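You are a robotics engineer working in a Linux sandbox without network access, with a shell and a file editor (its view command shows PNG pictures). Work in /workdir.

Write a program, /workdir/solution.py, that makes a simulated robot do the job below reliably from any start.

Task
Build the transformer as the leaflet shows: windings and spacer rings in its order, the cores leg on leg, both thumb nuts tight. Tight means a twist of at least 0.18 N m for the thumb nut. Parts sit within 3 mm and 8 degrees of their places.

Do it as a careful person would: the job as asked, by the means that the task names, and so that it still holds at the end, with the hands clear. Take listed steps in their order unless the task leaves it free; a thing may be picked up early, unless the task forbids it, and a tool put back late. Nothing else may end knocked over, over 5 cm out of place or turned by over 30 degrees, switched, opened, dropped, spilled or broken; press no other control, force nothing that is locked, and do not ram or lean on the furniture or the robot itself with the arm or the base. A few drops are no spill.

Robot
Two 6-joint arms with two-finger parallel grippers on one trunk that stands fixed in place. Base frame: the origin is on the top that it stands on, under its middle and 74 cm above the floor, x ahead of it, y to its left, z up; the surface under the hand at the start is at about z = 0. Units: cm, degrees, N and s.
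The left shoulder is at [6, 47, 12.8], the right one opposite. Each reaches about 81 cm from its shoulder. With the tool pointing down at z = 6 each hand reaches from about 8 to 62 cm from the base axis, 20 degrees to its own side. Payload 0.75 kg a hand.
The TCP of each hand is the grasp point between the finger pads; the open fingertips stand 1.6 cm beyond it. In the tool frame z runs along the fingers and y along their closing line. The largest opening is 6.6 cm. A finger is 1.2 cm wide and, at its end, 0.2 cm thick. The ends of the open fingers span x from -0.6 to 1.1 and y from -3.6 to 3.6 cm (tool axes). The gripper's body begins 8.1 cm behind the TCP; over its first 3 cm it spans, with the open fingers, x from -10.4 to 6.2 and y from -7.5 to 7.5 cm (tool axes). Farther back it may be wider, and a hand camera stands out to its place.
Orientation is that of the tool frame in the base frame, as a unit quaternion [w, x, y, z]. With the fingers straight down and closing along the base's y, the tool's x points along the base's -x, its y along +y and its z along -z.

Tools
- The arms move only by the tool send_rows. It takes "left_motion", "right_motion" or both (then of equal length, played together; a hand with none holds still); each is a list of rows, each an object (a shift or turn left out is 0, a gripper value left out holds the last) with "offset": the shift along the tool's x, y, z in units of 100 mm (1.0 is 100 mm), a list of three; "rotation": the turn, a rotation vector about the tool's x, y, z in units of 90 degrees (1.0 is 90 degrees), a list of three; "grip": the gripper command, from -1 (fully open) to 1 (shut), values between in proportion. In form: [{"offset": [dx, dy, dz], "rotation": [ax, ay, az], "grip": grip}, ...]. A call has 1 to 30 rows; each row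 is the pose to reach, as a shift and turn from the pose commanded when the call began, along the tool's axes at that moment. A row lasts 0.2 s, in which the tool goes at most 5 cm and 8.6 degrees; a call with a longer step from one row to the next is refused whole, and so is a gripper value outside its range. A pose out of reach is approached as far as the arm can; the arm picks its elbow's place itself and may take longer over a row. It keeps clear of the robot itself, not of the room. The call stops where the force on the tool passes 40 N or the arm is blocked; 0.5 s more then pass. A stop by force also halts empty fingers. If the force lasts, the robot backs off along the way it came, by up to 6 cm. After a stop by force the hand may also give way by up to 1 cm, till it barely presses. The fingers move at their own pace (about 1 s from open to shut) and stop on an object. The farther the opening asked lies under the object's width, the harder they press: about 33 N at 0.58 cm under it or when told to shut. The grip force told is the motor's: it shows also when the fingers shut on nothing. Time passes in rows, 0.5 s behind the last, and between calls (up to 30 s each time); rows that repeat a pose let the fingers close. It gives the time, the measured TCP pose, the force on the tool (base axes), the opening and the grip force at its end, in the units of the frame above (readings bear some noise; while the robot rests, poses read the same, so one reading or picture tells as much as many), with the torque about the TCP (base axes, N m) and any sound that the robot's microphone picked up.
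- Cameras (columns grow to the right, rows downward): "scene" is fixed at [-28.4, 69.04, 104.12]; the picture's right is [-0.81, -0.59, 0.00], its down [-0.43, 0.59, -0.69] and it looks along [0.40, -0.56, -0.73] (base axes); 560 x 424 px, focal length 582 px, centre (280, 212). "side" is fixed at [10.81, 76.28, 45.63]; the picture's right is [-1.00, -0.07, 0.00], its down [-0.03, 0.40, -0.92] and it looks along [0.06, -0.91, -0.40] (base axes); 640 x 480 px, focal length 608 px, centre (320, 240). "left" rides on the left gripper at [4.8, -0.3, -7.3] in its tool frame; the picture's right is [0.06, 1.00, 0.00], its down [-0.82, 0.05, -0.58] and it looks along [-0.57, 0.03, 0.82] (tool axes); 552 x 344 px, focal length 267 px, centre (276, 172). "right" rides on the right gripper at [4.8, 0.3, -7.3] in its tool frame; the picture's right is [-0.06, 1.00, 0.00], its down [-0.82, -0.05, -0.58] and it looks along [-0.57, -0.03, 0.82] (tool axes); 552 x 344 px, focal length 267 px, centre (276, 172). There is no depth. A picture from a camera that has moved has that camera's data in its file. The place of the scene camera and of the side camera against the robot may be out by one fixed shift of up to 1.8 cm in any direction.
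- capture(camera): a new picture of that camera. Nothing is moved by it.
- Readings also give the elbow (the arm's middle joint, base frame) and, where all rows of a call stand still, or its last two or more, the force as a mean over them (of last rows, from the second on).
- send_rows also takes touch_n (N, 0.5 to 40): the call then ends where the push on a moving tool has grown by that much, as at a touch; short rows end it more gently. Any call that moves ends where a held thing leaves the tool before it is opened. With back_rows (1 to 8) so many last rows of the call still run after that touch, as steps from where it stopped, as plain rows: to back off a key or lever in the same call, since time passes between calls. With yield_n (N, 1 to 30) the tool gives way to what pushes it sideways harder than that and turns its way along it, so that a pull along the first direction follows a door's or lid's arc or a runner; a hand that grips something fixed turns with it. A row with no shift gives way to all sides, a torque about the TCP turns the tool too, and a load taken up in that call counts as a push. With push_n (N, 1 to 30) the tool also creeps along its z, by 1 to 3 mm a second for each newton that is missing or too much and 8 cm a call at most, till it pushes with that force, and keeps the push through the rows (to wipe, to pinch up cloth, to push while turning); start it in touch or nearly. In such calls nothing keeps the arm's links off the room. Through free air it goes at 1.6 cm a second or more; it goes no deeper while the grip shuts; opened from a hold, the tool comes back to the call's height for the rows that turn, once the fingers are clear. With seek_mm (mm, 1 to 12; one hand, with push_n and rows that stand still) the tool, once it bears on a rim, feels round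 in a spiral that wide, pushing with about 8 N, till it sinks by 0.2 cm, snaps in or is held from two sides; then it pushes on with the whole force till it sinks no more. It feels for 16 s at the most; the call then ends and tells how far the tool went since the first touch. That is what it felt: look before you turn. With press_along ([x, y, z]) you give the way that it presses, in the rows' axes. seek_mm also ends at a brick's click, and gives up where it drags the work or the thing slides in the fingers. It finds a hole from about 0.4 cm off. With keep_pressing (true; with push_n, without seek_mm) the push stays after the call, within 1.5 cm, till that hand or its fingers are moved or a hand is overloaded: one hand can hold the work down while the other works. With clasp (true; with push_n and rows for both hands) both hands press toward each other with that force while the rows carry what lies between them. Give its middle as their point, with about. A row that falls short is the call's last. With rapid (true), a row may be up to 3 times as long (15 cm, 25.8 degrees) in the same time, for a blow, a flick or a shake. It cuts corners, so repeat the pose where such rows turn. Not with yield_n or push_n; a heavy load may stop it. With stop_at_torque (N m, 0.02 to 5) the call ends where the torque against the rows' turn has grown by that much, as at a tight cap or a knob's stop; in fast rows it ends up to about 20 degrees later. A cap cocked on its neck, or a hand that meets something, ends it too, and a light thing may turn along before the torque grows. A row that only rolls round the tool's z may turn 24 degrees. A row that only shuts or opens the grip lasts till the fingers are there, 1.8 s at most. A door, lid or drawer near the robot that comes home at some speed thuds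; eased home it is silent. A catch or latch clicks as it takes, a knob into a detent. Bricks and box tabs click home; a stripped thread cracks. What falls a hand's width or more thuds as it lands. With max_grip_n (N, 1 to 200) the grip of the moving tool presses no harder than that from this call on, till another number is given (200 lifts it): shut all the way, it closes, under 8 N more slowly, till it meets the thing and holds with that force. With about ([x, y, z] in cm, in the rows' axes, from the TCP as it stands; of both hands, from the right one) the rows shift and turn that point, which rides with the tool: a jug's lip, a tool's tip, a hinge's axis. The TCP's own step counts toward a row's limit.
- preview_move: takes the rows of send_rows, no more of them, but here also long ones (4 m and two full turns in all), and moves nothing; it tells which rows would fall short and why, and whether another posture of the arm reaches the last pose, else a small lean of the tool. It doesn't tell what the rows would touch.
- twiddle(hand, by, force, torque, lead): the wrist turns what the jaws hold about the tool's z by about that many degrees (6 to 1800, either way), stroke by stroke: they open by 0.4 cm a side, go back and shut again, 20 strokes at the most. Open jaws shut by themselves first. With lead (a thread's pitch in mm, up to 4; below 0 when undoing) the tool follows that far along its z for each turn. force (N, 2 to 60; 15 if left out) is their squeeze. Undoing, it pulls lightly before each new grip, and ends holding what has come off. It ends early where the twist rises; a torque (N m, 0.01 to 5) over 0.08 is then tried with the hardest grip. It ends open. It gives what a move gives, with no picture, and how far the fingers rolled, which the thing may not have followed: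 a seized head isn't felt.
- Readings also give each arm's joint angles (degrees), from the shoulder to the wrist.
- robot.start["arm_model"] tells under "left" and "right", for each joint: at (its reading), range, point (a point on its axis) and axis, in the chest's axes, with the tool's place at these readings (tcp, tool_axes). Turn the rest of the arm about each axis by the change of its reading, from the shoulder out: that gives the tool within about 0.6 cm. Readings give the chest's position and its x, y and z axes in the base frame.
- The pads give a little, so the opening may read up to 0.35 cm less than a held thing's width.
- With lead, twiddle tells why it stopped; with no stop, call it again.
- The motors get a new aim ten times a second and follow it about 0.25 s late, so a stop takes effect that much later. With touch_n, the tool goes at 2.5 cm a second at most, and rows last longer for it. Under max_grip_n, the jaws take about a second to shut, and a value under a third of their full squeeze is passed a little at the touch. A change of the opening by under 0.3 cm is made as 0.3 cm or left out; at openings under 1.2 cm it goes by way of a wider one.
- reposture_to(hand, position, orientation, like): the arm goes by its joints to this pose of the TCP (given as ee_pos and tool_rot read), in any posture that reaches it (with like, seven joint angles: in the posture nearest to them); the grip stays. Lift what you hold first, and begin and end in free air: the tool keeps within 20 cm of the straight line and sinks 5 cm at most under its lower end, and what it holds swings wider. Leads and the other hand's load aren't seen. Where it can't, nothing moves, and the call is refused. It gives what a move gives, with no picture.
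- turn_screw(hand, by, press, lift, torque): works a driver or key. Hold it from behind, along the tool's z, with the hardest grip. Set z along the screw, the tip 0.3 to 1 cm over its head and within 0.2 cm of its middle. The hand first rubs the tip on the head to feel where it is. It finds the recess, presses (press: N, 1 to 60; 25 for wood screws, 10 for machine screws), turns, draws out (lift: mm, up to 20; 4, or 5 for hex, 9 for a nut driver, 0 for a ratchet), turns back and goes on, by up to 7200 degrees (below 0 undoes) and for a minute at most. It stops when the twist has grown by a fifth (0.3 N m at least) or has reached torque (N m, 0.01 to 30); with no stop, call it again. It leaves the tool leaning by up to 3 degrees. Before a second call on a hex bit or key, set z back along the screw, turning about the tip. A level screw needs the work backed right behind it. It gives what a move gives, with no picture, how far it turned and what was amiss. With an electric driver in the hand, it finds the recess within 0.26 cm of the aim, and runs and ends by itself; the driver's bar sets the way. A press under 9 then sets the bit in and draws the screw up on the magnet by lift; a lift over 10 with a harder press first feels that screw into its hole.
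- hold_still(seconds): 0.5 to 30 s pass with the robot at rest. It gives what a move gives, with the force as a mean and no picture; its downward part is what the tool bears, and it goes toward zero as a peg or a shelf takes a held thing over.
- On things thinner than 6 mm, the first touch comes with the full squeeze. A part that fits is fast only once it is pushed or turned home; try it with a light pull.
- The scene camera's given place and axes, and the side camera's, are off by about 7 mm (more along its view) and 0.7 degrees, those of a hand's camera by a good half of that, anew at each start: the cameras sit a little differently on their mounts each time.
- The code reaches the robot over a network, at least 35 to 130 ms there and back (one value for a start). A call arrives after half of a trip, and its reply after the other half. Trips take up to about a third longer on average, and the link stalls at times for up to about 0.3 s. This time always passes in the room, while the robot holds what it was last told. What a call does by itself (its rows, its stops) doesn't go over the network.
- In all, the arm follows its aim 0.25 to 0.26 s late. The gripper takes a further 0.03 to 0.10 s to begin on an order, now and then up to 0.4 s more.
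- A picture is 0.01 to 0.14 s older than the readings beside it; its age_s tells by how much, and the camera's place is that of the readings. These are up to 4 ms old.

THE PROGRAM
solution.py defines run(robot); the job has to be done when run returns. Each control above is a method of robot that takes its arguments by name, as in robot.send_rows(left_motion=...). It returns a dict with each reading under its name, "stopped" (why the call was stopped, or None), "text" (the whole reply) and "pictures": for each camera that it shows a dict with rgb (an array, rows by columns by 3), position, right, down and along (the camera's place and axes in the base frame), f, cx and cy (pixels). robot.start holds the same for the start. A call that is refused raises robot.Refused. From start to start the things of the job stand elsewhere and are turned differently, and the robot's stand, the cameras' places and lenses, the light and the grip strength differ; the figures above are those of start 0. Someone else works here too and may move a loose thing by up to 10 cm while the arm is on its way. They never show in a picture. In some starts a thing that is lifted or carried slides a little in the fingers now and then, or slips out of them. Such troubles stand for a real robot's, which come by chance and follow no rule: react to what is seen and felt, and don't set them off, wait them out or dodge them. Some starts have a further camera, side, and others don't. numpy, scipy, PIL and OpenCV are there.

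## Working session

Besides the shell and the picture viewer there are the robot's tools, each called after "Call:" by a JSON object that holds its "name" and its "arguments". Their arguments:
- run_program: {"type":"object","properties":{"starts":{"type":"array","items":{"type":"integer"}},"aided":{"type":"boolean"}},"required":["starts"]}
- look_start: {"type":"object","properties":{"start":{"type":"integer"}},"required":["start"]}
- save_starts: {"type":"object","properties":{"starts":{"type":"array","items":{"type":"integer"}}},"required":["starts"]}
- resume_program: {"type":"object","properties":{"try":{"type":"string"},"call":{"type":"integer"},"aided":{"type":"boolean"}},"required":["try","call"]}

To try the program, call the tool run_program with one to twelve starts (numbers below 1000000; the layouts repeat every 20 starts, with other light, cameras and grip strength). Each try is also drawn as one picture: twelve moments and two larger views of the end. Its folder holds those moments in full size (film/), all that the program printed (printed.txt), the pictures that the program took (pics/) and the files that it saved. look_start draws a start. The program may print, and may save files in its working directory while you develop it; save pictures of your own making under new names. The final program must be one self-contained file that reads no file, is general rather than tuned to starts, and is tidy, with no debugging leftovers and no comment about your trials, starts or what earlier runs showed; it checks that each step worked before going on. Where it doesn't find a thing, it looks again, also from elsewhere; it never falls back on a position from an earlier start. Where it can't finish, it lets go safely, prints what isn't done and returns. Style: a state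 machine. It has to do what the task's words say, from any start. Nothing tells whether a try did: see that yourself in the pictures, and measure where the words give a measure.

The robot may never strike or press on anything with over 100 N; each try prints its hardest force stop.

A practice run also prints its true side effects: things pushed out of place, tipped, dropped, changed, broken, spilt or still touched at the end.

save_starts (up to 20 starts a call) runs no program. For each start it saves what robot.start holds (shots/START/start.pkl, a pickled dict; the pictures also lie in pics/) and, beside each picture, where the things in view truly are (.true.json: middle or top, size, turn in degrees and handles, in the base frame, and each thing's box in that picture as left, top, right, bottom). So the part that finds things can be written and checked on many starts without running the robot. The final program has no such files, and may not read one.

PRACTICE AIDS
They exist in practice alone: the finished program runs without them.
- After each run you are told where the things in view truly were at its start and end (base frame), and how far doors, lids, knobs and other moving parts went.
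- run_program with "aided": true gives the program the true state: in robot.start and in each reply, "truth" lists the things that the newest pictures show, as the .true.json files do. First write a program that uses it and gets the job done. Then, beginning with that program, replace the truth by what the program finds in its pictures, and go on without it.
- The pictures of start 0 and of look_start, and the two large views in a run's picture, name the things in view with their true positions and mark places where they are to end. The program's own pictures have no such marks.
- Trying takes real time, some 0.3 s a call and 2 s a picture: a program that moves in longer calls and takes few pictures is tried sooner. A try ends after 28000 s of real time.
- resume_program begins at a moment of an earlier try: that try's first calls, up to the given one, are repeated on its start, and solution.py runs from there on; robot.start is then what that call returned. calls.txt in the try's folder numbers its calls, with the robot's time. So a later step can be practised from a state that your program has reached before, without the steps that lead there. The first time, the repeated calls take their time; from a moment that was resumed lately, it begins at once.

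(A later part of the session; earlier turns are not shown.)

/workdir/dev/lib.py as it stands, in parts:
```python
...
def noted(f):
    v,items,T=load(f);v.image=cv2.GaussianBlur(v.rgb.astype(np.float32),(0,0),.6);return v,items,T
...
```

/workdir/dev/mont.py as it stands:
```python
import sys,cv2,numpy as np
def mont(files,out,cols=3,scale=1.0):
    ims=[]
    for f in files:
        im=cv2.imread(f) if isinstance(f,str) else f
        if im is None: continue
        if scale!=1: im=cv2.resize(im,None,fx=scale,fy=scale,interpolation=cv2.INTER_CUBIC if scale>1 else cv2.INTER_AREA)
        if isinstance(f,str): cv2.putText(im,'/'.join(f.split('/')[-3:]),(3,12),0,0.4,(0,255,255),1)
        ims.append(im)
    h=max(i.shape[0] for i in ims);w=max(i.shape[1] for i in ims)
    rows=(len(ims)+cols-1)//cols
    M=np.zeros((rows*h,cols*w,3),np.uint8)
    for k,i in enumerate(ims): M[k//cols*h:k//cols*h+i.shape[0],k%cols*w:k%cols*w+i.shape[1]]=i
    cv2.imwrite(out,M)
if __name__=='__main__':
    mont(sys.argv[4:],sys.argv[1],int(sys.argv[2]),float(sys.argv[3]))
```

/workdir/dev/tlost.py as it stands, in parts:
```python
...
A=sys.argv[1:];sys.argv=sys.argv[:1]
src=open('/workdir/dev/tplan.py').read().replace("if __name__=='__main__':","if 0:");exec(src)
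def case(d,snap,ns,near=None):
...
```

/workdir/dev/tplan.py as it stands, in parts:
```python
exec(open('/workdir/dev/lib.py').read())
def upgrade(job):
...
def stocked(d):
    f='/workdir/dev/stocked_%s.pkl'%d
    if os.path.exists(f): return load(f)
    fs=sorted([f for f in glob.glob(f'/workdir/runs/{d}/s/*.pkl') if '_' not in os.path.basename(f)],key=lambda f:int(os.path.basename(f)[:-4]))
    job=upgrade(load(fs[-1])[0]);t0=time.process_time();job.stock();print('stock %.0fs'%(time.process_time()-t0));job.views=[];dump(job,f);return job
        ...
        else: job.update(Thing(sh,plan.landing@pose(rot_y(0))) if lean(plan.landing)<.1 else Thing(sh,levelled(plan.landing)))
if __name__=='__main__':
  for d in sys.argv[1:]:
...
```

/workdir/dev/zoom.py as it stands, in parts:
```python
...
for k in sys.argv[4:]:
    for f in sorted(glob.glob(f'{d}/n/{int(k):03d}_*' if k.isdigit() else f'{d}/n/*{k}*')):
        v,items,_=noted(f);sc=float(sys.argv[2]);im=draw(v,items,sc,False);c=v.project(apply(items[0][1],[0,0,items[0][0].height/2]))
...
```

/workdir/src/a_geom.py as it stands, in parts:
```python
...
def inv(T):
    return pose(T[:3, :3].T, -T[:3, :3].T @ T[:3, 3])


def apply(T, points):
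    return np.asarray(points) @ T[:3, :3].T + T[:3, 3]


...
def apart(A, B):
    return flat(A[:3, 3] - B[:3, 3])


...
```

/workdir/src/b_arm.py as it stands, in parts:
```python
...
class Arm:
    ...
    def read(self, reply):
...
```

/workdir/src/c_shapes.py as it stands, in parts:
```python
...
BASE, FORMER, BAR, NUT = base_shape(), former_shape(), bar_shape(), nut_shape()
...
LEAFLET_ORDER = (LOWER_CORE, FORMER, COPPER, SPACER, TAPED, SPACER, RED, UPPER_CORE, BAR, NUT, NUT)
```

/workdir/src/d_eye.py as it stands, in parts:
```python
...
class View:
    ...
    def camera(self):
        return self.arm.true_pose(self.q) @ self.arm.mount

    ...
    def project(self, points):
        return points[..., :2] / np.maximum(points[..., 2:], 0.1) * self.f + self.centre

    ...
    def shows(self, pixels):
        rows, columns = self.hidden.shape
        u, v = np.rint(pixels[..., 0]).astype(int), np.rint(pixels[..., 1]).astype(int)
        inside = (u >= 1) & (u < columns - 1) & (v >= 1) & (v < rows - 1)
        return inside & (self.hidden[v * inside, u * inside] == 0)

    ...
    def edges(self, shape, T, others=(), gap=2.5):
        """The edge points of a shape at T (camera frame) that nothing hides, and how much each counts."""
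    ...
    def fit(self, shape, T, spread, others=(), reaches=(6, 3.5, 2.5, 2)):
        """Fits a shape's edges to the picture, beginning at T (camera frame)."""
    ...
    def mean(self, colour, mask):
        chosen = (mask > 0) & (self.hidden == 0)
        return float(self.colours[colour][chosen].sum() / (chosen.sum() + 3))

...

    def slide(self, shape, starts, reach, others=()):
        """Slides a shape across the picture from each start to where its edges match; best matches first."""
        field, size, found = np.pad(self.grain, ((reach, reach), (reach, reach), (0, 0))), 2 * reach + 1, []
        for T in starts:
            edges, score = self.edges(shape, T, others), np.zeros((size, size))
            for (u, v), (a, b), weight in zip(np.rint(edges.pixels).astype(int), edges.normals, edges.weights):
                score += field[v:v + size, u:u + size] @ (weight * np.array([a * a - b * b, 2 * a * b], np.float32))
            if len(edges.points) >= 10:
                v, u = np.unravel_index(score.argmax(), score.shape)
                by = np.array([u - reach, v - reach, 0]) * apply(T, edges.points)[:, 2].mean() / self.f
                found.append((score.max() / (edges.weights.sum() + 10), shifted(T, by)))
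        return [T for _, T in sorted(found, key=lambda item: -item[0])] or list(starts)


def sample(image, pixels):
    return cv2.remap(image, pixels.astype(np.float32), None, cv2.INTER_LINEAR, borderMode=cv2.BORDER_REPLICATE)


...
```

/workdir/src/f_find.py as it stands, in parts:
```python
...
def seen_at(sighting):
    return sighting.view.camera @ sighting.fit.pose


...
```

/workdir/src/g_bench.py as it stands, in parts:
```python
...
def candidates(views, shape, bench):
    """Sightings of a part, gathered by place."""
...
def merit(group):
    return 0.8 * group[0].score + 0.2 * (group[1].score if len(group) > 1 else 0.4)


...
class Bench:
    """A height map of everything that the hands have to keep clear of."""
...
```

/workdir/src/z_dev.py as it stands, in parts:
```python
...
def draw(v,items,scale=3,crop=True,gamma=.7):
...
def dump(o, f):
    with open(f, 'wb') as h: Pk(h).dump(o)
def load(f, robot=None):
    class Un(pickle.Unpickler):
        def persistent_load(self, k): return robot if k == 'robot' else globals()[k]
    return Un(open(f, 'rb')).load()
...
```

View /tmp/a.png

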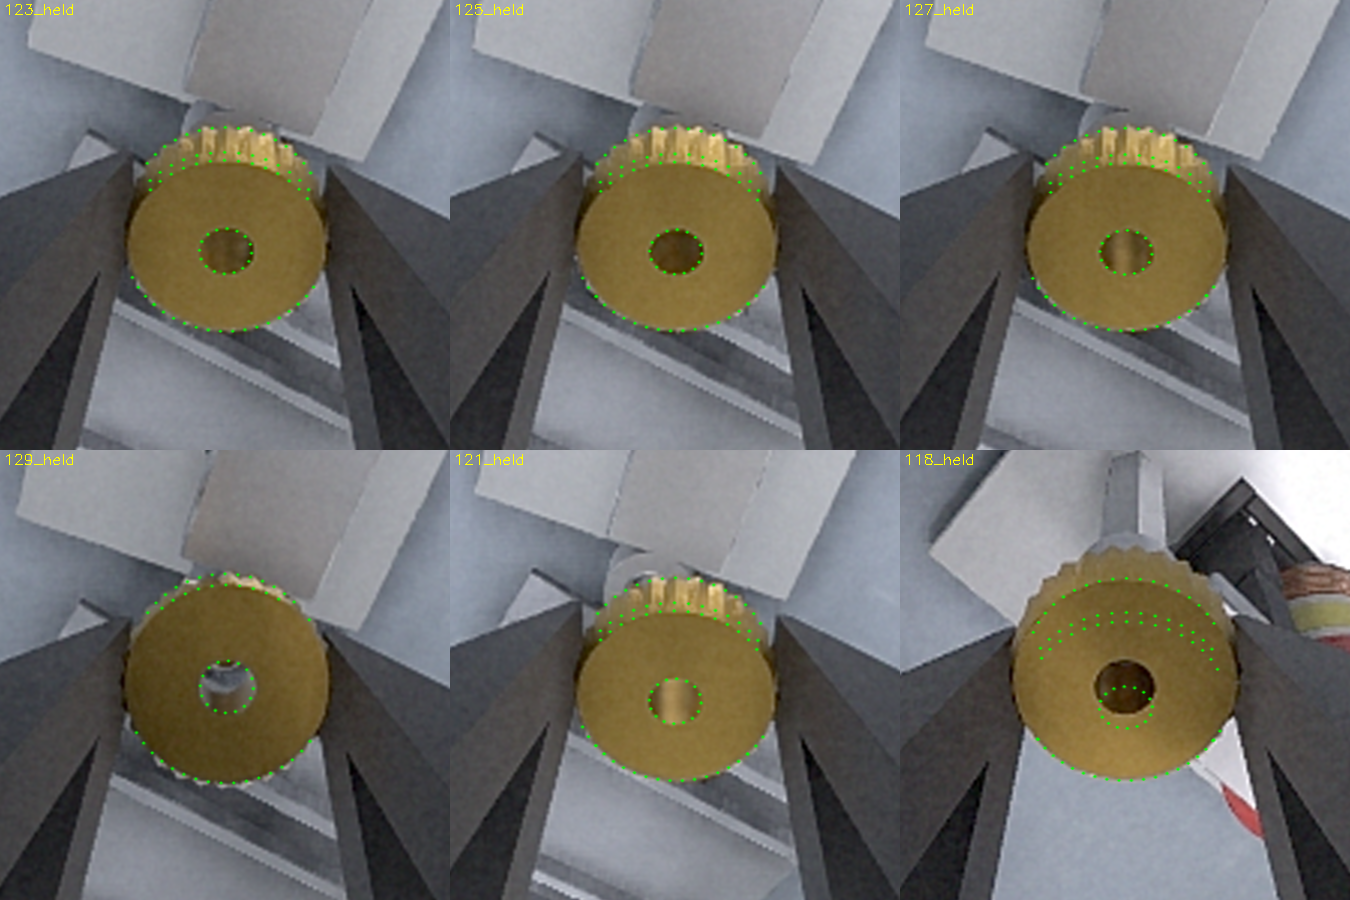

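```bash
cd /workdir && export OMP_NUM_THREADS=1; python3 - <<'E'
exec(open('dev/lib.py').read())
ims=[]
for s in (60,64,65,73,76,78):
    n=0
    for f in sorted(glob.glob(f'runs/027_start{s}/n/*_base.pkl')):
        v,it,_=noted(f);body,T=it[0][:2]
        if not any(m is BAR for m,_ in body.members): continue
        for x in (-5,5):
            p=v.project(apply(T,(x,0,8.7)))
            if v.shows(p+np.array([[0,0],[12,0],[-12,0],[0,12]])).all() and not it[0][2] and n<2 and not any(m is NUT and at[0,3]*x>0 for m,at in body.members):
                n+=1
                for k in (0,1):
                    im=draw(v,it if k else [],5,False,1.0);im=cv2.getRectSubPix(im,(230,230),tuple(p*5));cv2.putText(im,f'{s} '+os.path.basename(f)[:3],(3,14),0,.5,(0,255,255),1);ims.append(im)
mont(ims,'/tmp/a.png',6)
E
```

```text
(no output)
```

View /tmp/a.png

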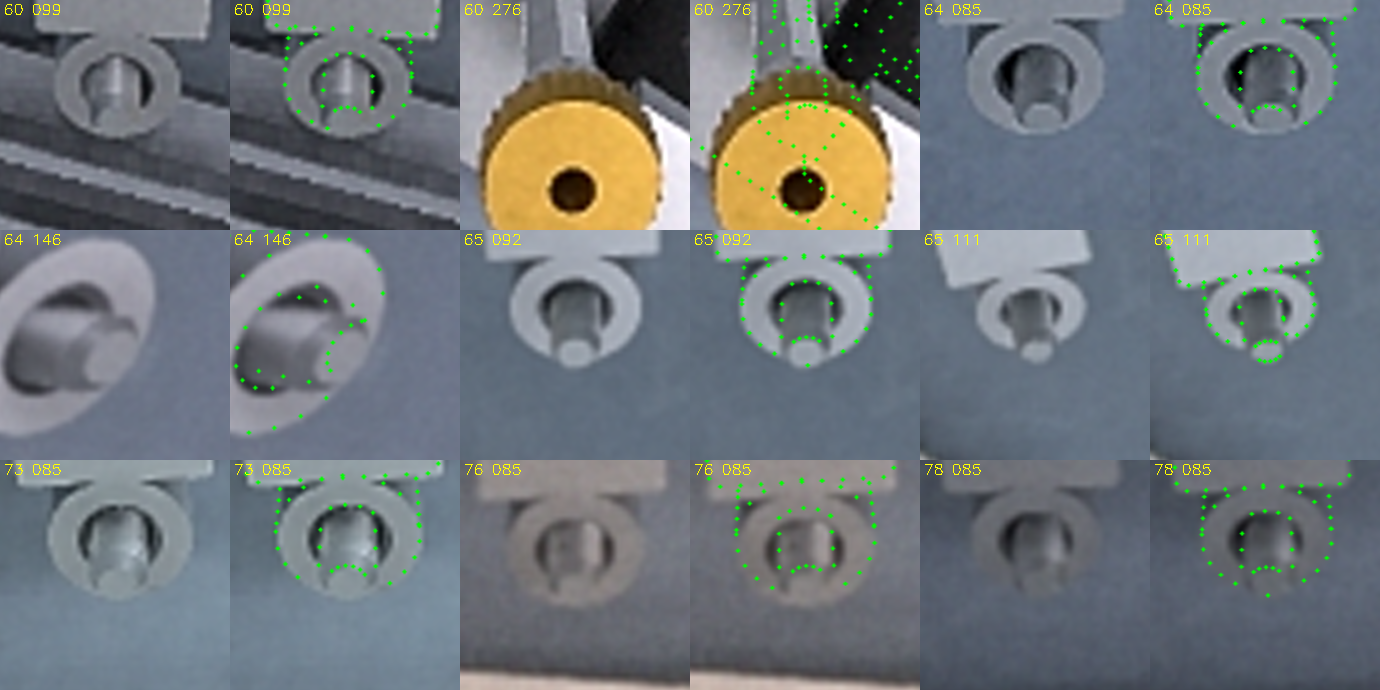

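```bash
cd /workdir && export OMP_NUM_THREADS=1; python3 - <<'E'
import json,glob
d=json.load(open(glob.glob('shots/1/pics/*scene*.true.json')[0]));d=d if isinstance(d,list) else d['things']
for t in d:
    if t['name'] in('transformer base','thumb nut'): print(t)
E
W=190 dev/lg 027_start71 | sed -n '/PLAN spacer/,$p' | head -24;  W=300 dev/lg 027_start74 | grep -E "^\[\(" ; python3 -c "
print(open('/workdir/runs/027_start74/log.txt').read().split('\n[(')[1].split('\n')[0])"; W=190 dev/lg 027_start74 | sed -n '/PLAN clamp/,$p' | head -12; ls runs/027_start74/n | sed -n 66,80p | tr '\n' ' ';  ls runs/027_start71/n | sed -n 26,34p | tr '\n' ' '
```

```text
{'name': 'transformer base', 'centre': [29.0, -0.3, 4.4], 'size': [14.4, 8.4, 8.8], 'yaw': -29.0, 'tilt': 0, 'foot_top_z': [0.0, 8.8], 'box': [209, 216, 263, 287]}
{'name': 'thumb nut', 'centre': [32.7, -43.1, 0.7], 'size': [2.6, 2.6, 1.3], 'yaw': -119.0, 'tilt': 0, 'foot_top_z': [0.0, 1.3], 'box': [291, 143, 301, 152]}
{'name': 'thumb nut', 'centre': [17.9, -33.4, 0.7], 'size': [2.6, 2.6, 1.3], 'yaw': 39.0, 'tilt': 0, 'foot_top_z': [0.0, 1.3], 'box': [328, 179, 339, 188]}
PLAN spacer ring left cost 1.4 pitch -10 tilt 0 True 6.4 [29.73 -9.61  1.6 ] [ 6.9  23.2   3.17] 0
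[133] approach
 close 0.79 0.93 [ 0.02 -0.18 -0.18 -0.07  0.58  3.61]
[135] pick
 pick [ 0.01 -0.03 -0.32] width 0.0 force 19.6 -1.2
TROUBLE the fingers missed the spacer ring
[138] recover
[140] search
 heap 0.24 [48.6 14.2  0.9] 0.61
[147] inspect
 lies 0.58 [47.19 18.6   2.06] tilt 72 low -0.28 False
[154] choose
PLAN spacer ring left cost 2.9 pitch 20 tilt 0 True 6.4 [ 26.15 -15.87   1.6 ] [ 6.9  23.2   3.17] 0
[154] approach
 close 0.77 0.98 [-0.07 -0.17 -0.11 -0.09  0.11  7.86]
[157] pick
 pick [-0.07 -0.01  0.05] width 3.97 force 21.1 -0.4
 held 1.00 88 [-0.27  0.   -0.4   0.07 -0.22 -0.02]
[163] carry
 held 0.86 88 [ 0.01 -0.   -0.   -0.26  0.43  0.  ]
 base 0.91 247 [ 0.02  0.01 -0.   -0.35  0.19  0.21]
[167] aim
 held 0.86 88 [-0.    0.    0.01 -0.08  0.19 -0.  ]
 base 0.90 223 [ 0.01 -0.    0.01 -0.34  0.6  -0.03]
[('lower core', [14.8, 5.4, 0.0]), ('upper core', [23.5, 24.2, 0.0]), ('thumb nut', [35.1, -38.6, 0.0]), ('thumb nut', [17.9, -24.3, 0.0]), ('spacer ring', [29.3, -26.8, 1.4]), ('spacer ring', [28.8, -19.6, 1.4]), ('taped winding', [9.4, 11.3, 0.0]), ('red winding', [36.0, -19.1, 1.4]), ('copper win
'lower core', [14.8, 5.4, 0.0]), ('upper core', [23.5, 24.2, 0.0]), ('thumb nut', [35.1, -38.6, 0.0]), ('thumb nut', [17.9, -24.3, 0.0]), ('spacer ring', [29.3, -26.8, 1.4]), ('spacer ring', [28.8, -19.6, 1.4]), ('taped winding', [9.4, 11.3, 0.0]), ('red winding', [36.0, -19.1, 1.4]), ('copper winding', [13.6, -4.2, 0.0]), ('coil former', [9.7, 25.1, 0.0]), ('clamp bar', [33.9, -17.8, 0.0])]
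PLAN clamp bar right cost 0.2 pitch 0 tilt 0 True 4.2 [ 33.88 -17.78   0.45] [30.19 -0.03  7.08] 0
[287] approach
 close 0.47 0.79 [-0.53  0.1  -0.28 -0.01 -0.24  0.03]
[291] pick
 pick [-0.05  0.19 -0.28] width 1.91 force 22.7 15.3
   ? ['stops so far: 1, the hardest at 40 N']
   ! right  stopped in row 3 (right hand): the force on the tool passed its limit at 40 N (the readings are from after the stop); the commanded pose is now the measured one []
TROUBLE the right arm was stopped on its way
[300] recover
   ? ['stops so far: 1, the hardest at 40 N']
   ? ['stops so far: 1, the hardest at 40 N']
[302] search
066_close.pkl 067_held.pkl 068_held.pkl 069_base.pkl 070_held.pkl 071_base.pkl 072_held.pkl 073_base.pkl 074_base.pkl 075_close.pkl 076_search.all 077_inspect.all 078_search.all 079_base.pkl 080_base.pkl 026_base.pkl 027_held.pkl 028_base.pkl 029_held.pkl 030_base.pkl 031_base.pkl 032_close.pkl 033_search.all 034_inspect.all 
```

```bash
cd /workdir && export OMP_NUM_THREADS=1; cat > dev/all.py <<'E'
# usage: all.py RUNDIR scale cols n1 n2 ...   (multi-view notes)
exec(open('/workdir/dev/lib.py').read())
d=glob.glob('/workdir/runs/'+sys.argv[1]+'*')[0];ims=[];sc=float(sys.argv[2]);R=int(os.environ.get('R',0))
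for k in sys.argv[4:]:
    for f in sorted(glob.glob(f'{d}/n/{int(k):03d}_*')):
        if f.endswith('.all'): V,sh,place,scene,_=load(f)
        else: v,it,_=noted(f);V=[v];sh=it[0][0];place=v.camera@it[0][1]
        for v in V[:int(os.environ.get('N',6))]:
            v.image=cv2.GaussianBlur(v.rgb.astype(np.float32),(0,0),.6)
            im=draw(v,[] if place is None else [(sh,inv(v.camera)@place)],sc,False)
            if R and place is not None: im=cv2.getRectSubPix(im,(int(2*R*sc),int(2*R*sc)),tuple(v.project(apply(inv(v.camera)@place,(0,0,.5)))*sc))
            cv2.putText(im,os.path.basename(f)[:-4],(3,14),0,.5,(0,255,255),1);ims.append(im)
mont(ims,'/tmp/a.png',int(sys.argv[3]))
E
python3 dev/all.py 027_start71 1.2 2 32 33 35; grep -n -A12 '^\[135\] pick' runs/027_start71/log.txt | cut -c1-200
```

```text
121:[135] pick
122-   s [-0.01 -0.08 -0.21 -0.62 -0.14 -0.2 ] [ 0.    0.    0.41  0.   -0.61  0.  ]
123- pick [ 0.01 -0.03 -0.32] width 0.0 force 19.6 -1.2
124-TROUBLE the fingers missed the spacer ring
125-[138] recover
126-[140] search
127- heap 0.24 [48.6 14.2  0.9] 0.61
128-[147] inspect
129- lies 0.58 [47.19 18.6   2.06] tilt 72 low -0.28 False
130-[154] choose
131-PLAN spacer ring left cost 2.9 pitch 20 tilt 0 True 6.4 [ 26.15 -15.87   1.6 ] [ 6.9  23.2   3.17] 0
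132-[154] approach
133- close 0.77 0.98 [-0.07 -0.17 -0.11 -0.09  0.11  7.86]
```

View /tmp/a.png

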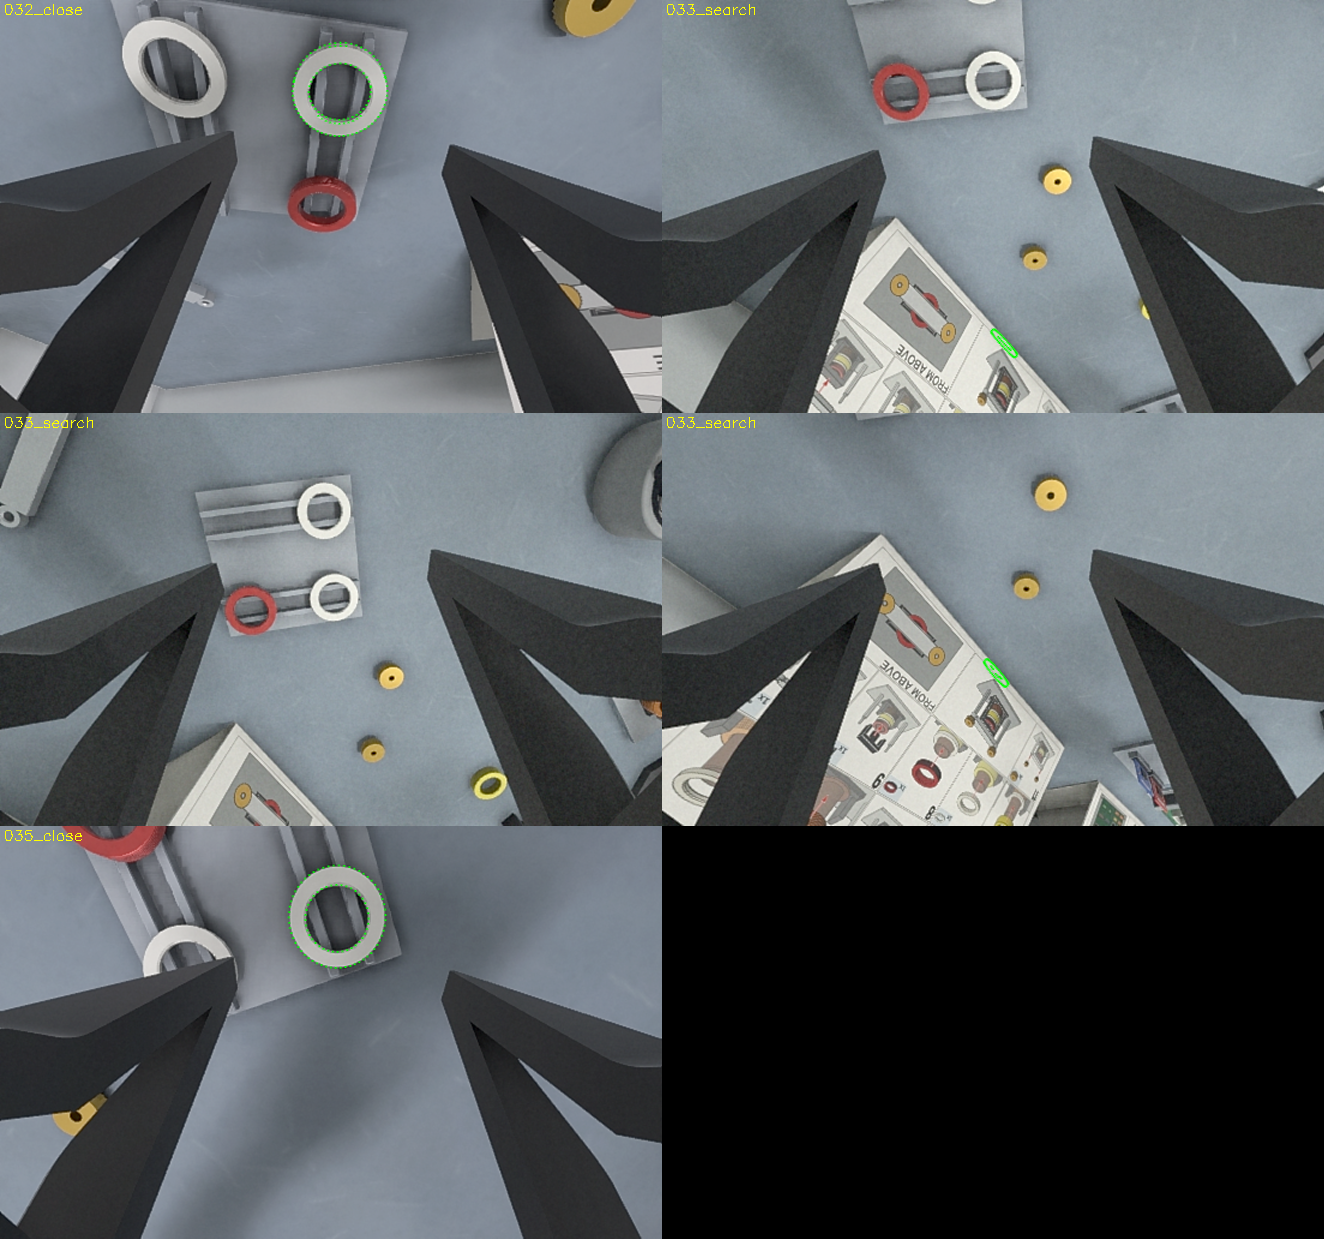

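```bash
cd /workdir && export OMP_NUM_THREADS=1; python3 - <<'E'
s=open('src/d_eye.py').read()
s=s.replace('''    def slide(self, shape, starts, reach, others=()):''','''    def match(self, shape, T, others=()):
        """How well the picture's grain follows a shape's edges, for the direction of edge that it follows least."""
        _, pixels, normals, weights = self.edges(shape, T, others)
        if len(pixels) < 8:
            return 0.0
        a, b = normals.T
        along = (sample(self.grain, pixels[None])[0] * np.c_[a * a - b * b, 2 * a * b]).sum(1)
        shares = weights * (np.c_[np.cos(np.arange(8) * math.pi / 8), np.sin(np.arange(8) * math.pi / 8)] @ normals.T) ** 4
        return float((shares @ along / (shares.sum(1) + 0.5)).min())

    def slide(self, shape, starts, reach, others=()):''')
open('src/d_eye.py','w').write(s)
E
cat > dev/tcand.py <<'E'
import sys
A=sys.argv[1:];sys.argv=sys.argv[:1]
exec(open('/workdir/dev/tplan.py').read().replace("if __name__=='__main__':","if 0:"))
REF={0:40,4:44,5:45,11:51,13:53,14:54,16:56,18:58}
out=[]
for d in A:
    fs=sorted([f for f in glob.glob(f'/workdir/runs/{d}/s/*.pkl') if '_' not in os.path.basename(f)],key=lambda f:int(os.path.basename(f)[:-4]))
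    job=load(fs[-1])[0];bench=Bench(job.views);ref=stocked('026_start%d'%REF[int(d.split('start')[1])%20]).things
    for sh in set(LEAFLET_ORDER):
        for g in candidates(job.views,sh,bench):
            p=seen_at(g[0]);ok=any(t.shape is sh and apart(t.place,p)<1.5 for t in ref)
            out.append((d,sh.name,ok,merit(g),[(s.score,s.view.match(sh,s.fit.pose)) for s in g],p[:3,3]))
pickle.dump(out,open('/tmp/cand_%s.pkl'%A[0],'wb'))
E
(python3 dev/tcand.py 027_start{60,64,65,71,73,74,76,78} & python3 dev/tcand.py 026_start{40,44,45,51,53,54,56,58}; wait) 2>&1 | tail -3; python3 - <<'E'
import pickle,glob,numpy as np
O=sum([pickle.load(open(f,'rb')) for f in glob.glob('/tmp/cand_*.pkl')],[])
for n in sorted({o[1] for o in O}):
    for ok in (1,0):
        X=sorted([(round(o[3],2),round(o[4][0][1],2)) for o in O if o[1]==n and o[2]==ok],reverse=not ok)
        print(n,ok,len(X),' '.join('%.2f/%.2f'%x for x in X[:9]),'| match', ('min %.2f'%min(x[1] for x in X) if ok else 'max %.2f'%max(x[1] for x in X)) if X else '')
E
```

```text
clamp bar 1 16 0.78/0.42 0.79/0.43 0.79/0.47 0.80/0.50 0.81/0.47 0.88/0.37 0.92/0.69 0.97/0.66 0.98/0.28 | match min 0.28
clamp bar 0 163 0.82/0.06 0.79/0.07 0.79/-0.07 0.79/-0.18 0.78/-0.04 0.78/-0.20 0.77/0.15 0.77/-0.11 0.77/-0.17 | match max 0.39
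coil former 1 16 0.83/0.71 0.89/0.65 0.90/0.62 0.92/0.70 0.92/0.70 0.92/0.83 0.93/0.74 0.93/0.81 0.96/0.79 | match min 0.62
coil former 0 0  | match 
copper winding 1 16 0.78/0.89 0.79/0.88 0.81/0.94 0.82/0.90 0.84/0.94 0.87/0.89 0.92/0.77 0.92/0.80 0.93/0.77 | match min 0.68
copper winding 0 0  | match 
lower core 1 16 0.93/0.58 0.96/0.63 0.96/0.63 0.98/0.54 0.98/0.63 0.98/0.70 0.99/0.55 0.99/0.60 0.99/0.65 | match min 0.54
lower core 0 77 0.83/0.39 0.81/0.39 0.81/0.38 0.78/0.40 0.77/0.39 0.74/0.45 0.73/0.42 0.72/0.38 0.72/0.33 | match max 0.45
red winding 1 16 0.85/0.69 0.87/0.78 0.89/0.72 0.89/0.78 0.90/0.74 0.90/0.84 0.91/0.75 0.91/0.78 0.92/0.70 | match min 0.69
red winding 0 0  | match 
spacer ring 1 32 0.92/0.94 0.93/0.93 0.94/0.93 0.96/0.95 0.97/0.94 0.98/0.92 0.98/0.94 0.98/0.94 0.98/0.95 | match min 0.92
spacer ring 0 8 0.58/0.01 0.53/0.06 0.52/-0.04 0.50/0.24 0.44/0.09 0.39/0.35 0.38/-0.08 0.37/0.09 | match max 0.35
taped winding 1 16 0.83/0.92 0.86/0.94 0.88/0.96 0.88/0.96 0.89/0.95 0.90/0.84 0.90/0.95 0.90/0.96 0.91/0.86 | match min 0.80
taped winding 0 0  | match 
thumb nut 1 32 0.74/0.83 0.76/0.83 0.94/0.78 0.96/0.82 0.97/0.77 0.97/0.77 0.97/0.82 0.97/0.83 0.97/0.83 | match min 0.71
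thumb nut 0 3 0.60/0.22 0.38/0.61 0.37/0.24 | match max 0.61
upper core 1 16 0.83/0.51 0.92/0.56 0.93/0.54 0.93/0.59 0.98/0.76 0.99/0.62 0.99/0.80 0.99/0.81 1.00/0.60 | match min 0.51
upper core 0 94 0.95/0.80 0.92/0.80 0.86/0.46 0.85/0.53 0.84/0.48 0.83/0.49 0.83/0.38 0.82/0.55 0.82/0.35 | match max 0.80
```

```bash
cd /workdir && export OMP_NUM_THREADS=1; python3 - <<'E'
import pickle,glob,numpy as np
O=sum([pickle.load(open(f,'rb')) for f in glob.glob('/tmp/cand_*.pkl')],[])
for o in O:
    if (o[1]=='upper core' and not o[2] and o[3]>.81) or (o[1]=='clamp bar' and not o[2] and o[4][0][1]>.2) or (o[1]=='clamp bar' and o[2]) or (o[1]=='thumb nut' and not o[2]): print(o[0],o[1],o[2],round(o[3],2),np.round(o[4][:4],2).tolist(),o[5].round(1))
E
```

```text
026_start40 clamp bar True 0.99 [[0.99, 0.57], [0.97, 0.52], [0.7, 0.56]] [13.3 13.3  0. ]
026_start40 clamp bar False 0.66 [[0.66, 0.2], [0.63, 0.22], [0.62, 0.22], [0.62, 0.16]] [28.6  7.9 -0.7]
026_start44 clamp bar True 0.98 [[0.98, 0.64], [0.98, 0.71], [0.87, 0.54], [0.68, 0.49]] [ 32.6 -25.1  -0. ]
026_start44 clamp bar False 0.72 [[0.75, 0.22], [0.6, 0.23], [0.45, 0.11]] [10.1  2.1 -0.1]
026_start44 clamp bar False 0.54 [[0.57, 0.21]] [15.6 46.2  0.1]
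026_start44 upper core False 0.82 [[0.82, 0.35], [0.82, 0.46], [0.77, 0.4], [0.74, 0.4]] [36.5 17.3 -0.1]
026_start45 clamp bar True 0.98 [[0.98, 0.28], [0.97, 0.25]] [ 32.9 -48.9   0. ]
026_start45 clamp bar False 0.57 [[0.58, 0.27], [0.53, 0.21], [0.51, 0.17], [0.5, 0.19]] [ 32.9 -15.5  -0.5]
026_start51 clamp bar True 0.81 [[0.82, 0.47], [0.79, 0.52], [0.77, 0.35], [0.77, 0.5]] [ 40.8 -31.2  -0.6]
026_start51 clamp bar False 0.55 [[0.59, 0.23]] [24.9 45.1  0.2]
026_start51 clamp bar False 0.58 [[0.58, 0.22], [0.57, 0.22], [0.57, 0.22], [0.57, 0.22]] [ 6.9 16.9  0.2]
026_start51 upper core False 0.82 [[0.83, 0.55], [0.81, 0.47], [0.8, 0.64], [0.78, 0.53]] [ 9.9  4.5 -0.2]
026_start53 clamp bar True 1.0 [[1.0, 0.73], [1.0, 0.68], [0.99, 0.69], [0.99, 0.69]] [ 24.8 -26.6   0.1]
026_start53 upper core False 0.85 [[0.86, 0.53], [0.84, 0.43], [0.83, 0.53], [0.78, 0.5]] [ 47.  -13.1   0. ]
026_start54 clamp bar True 0.79 [[0.8, 0.43], [0.71, 0.51], [0.65, 0.28], [0.57, 0.28]] [ 11.9 -14.5  -0.4]
026_start54 clamp bar False 0.54 [[0.54, 0.27], [0.51, 0.21], [0.38, 0.06]] [26.7  4.9 -0. ]
026_start56 clamp bar True 1.0 [[1.0, 0.65], [1.0, 0.65], [0.98, 0.63]] [ 19.5 -19.6   0.1]
026_start56 clamp bar False 0.46 [[0.47, 0.31]] [34.1 -9.9 -0.5]
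026_start56 clamp bar False 0.43 [[0.44, 0.24]] [30.3 -3.5 -0.1]
026_start56 upper core False 0.95 [[0.96, 0.8], [0.91, 0.8], [0.78, 0.34], [0.76, 0.36]] [15.5 -6.3 -0.1]
026_start58 clamp bar True 0.88 [[0.89, 0.37], [0.8, 0.39], [0.76, 0.37], [0.65, 0.45]] [ 39.3 -28.7  -0.2]
026_start58 clamp bar False 0.68 [[0.71, 0.27], [0.55, 0.15], [0.54, 0.15], [0.54, 0.25]] [26.9 -0.6 -0.5]
027_start60 clamp bar True 0.97 [[0.97, 0.66], [0.97, 0.62], [0.68, 0.6]] [13.3 13.5 -0.1]
027_start60 clamp bar False 0.7 [[0.7, 0.21], [0.7, 0.22], [0.67, 0.23], [0.65, 0.23]] [28.7  8.1 -0.8]
027_start60 clamp bar False 0.46 [[0.48, 0.25]] [27.7 41.2  0.3]
027_start60 upper core False 0.86 [[0.87, 0.46], [0.82, 0.42], [0.71, 0.45], [0.45, 0.14]] [15.6 -2.5 -0.1]
027_start64 clamp bar True 0.92 [[0.93, 0.69], [0.88, 0.67], [0.88, 0.33], [0.77, 0.53]] [ 32.5 -25.1   0.1]
027_start64 clamp bar False 0.76 [[0.78, 0.23], [0.7, 0.06]] [10.1  2.  -0.3]
027_start64 clamp bar False 0.61 [[0.63, 0.23], [0.56, 0.17]] [21.5  6.4 -0.2]
027_start64 clamp bar False 0.55 [[0.59, 0.23]] [17.5  8.  -0.1]
027_start64 clamp bar False 0.49 [[0.52, 0.38]] [15.  6.  1.]
027_start65 clamp bar True 0.98 [[0.98, 0.29], [0.95, 0.31]] [ 32.8 -49.    0. ]
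027_start65 clamp bar False 0.59 [[0.59, 0.28], [0.59, 0.2], [0.59, 0.2], [0.56, 0.15]] [ 32.8 -15.7  -0.1]
027_start65 upper core False 0.83 [[0.84, 0.38], [0.79, 0.45], [0.74, 0.45]] [16.4 25.4 -0.1]
027_start71 clamp bar True 0.79 [[0.8, 0.47], [0.76, 0.45], [0.7, 0.49], [0.68, 0.55]] [ 40.8 -31.3  -0.7]
027_start71 clamp bar False 0.54 [[0.55, 0.26], [0.54, 0.26], [0.53, 0.26], [0.53, 0.26]] [ 7.2 16.9 -0.2]
027_start71 upper core False 0.83 [[0.84, 0.49], [0.81, 0.56], [0.8, 0.58], [0.79, 0.4]] [ 9.9  4.4 -0.3]
027_start73 clamp bar True 1.0 [[1.0, 0.75], [0.99, 0.74], [0.99, 0.74], [0.99, 0.7]] [ 24.9 -26.6  -0. ]
027_start73 clamp bar False 0.49 [[0.51, 0.25], [0.39, 0.07]] [37.1  2.2 -0. ]
027_start73 clamp bar False 0.42 [[0.42, 0.21], [0.4, 0.08], [0.4, 0.02]] [45.9 -2.3 -0.3]
027_start73 upper core False 0.84 [[0.84, 0.48], [0.83, 0.53], [0.83, 0.57], [0.83, 0.52]] [ 47.5 -12.9  -0.4]
027_start74 clamp bar True 0.8 [[0.83, 0.5], [0.69, 0.35], [0.6, 0.49], [0.48, 0.49]] [ 12.3 -14.5   0. ]
027_start74 clamp bar False 0.71 [[0.71, 0.21], [0.71, 0.22], [0.7, 0.17], [0.5, 0.07]] [27.   5.1  0.2]
027_start74 clamp bar False 0.62 [[0.63, 0.26], [0.57, 0.17], [0.42, 0.16], [0.39, 0.14]] [33.6 -4.8 -0.2]
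027_start74 clamp bar False 0.41 [[0.41, 0.29]] [26.3  0.7  0.2]
027_start74 clamp bar False 0.36 [[0.35, 0.23]] [28.7  2.3  0.1]
027_start74 thumb nut False 0.37 [[0.36, 0.24]] [10.4 10.5  0.1]
027_start76 clamp bar True 1.0 [[1.0, 0.66], [1.0, 0.64], [0.99, 0.63]] [ 19.5 -19.6   0.1]
027_start76 clamp bar False 0.47 [[0.49, 0.39]] [33.9 -9.4 -0.1]
027_start76 clamp bar False 0.42 [[0.43, 0.23]] [30.3 -3.5 -0.2]
027_start76 thumb nut False 0.38 [[0.38, 0.61]] [13.3 16.6 -0. ]
027_start76 upper core False 0.92 [[0.95, 0.8], [0.8, 0.3], [0.75, 0.79], [0.65, 0.4]] [15.6 -6.2 -0.1]
027_start78 clamp bar True 0.78 [[0.8, 0.42], [0.69, 0.44], [0.66, 0.38], [0.65, 0.44]] [ 39.3 -28.6  -0.3]
027_start78 thumb nut False 0.6 [[0.65, 0.22]] [27.1  6.5  0.1]
```

```bash
cd /workdir && export OMP_NUM_THREADS=1; python3 - <<'E'
import glob,re,numpy as np,collections
D=collections.defaultdict(list)
for f in sorted(glob.glob('runs/02[67]_start*/log.txt')):
    n=c=p=None
    for l in open(f):
        g=lambda l:[float(x) for x in l[l.index('[')+1:l.index(']')].split()]
        if l.startswith('PLAN'): n=' '.join(l.split()[1:3]);c=p=None
        if l.startswith(' close') : c=g(l)
        if l.startswith(' pick'): p=g(l)
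        if l.startswith(' held') and c and p: D[n].append((c[2],g(l)[2],g(l)[0],p[2]));c=None
for n,X in D.items():
    X=np.array(X);print('%-15s n=%2d close z %.2f+-%.2f held z %.2f+-%.2f (min %.2f) corr %.2f slope %.2f | held x %.2f+-%.2f | pickmiss z %.2f+-%.2f'%(n,len(X),X[:,0].mean(),X[:,0].std(),X[:,1].mean(),X[:,1].std(),X[:,1].min(),np.corrcoef(X[:,0],X[:,1])[0,1],np.polyfit(X[:,0],X[:,1],1)[0],X[:,2].mean(),X[:,2].std(),X[:,3].mean(),X[:,3].std()))
E
```

```text
Traceback (most recent call last):
  File "<stdin>", line 8, in <module>
  File "<stdin>", line 6, in <lambda>
ValueError: could not convert string to float: '0.51,'
```

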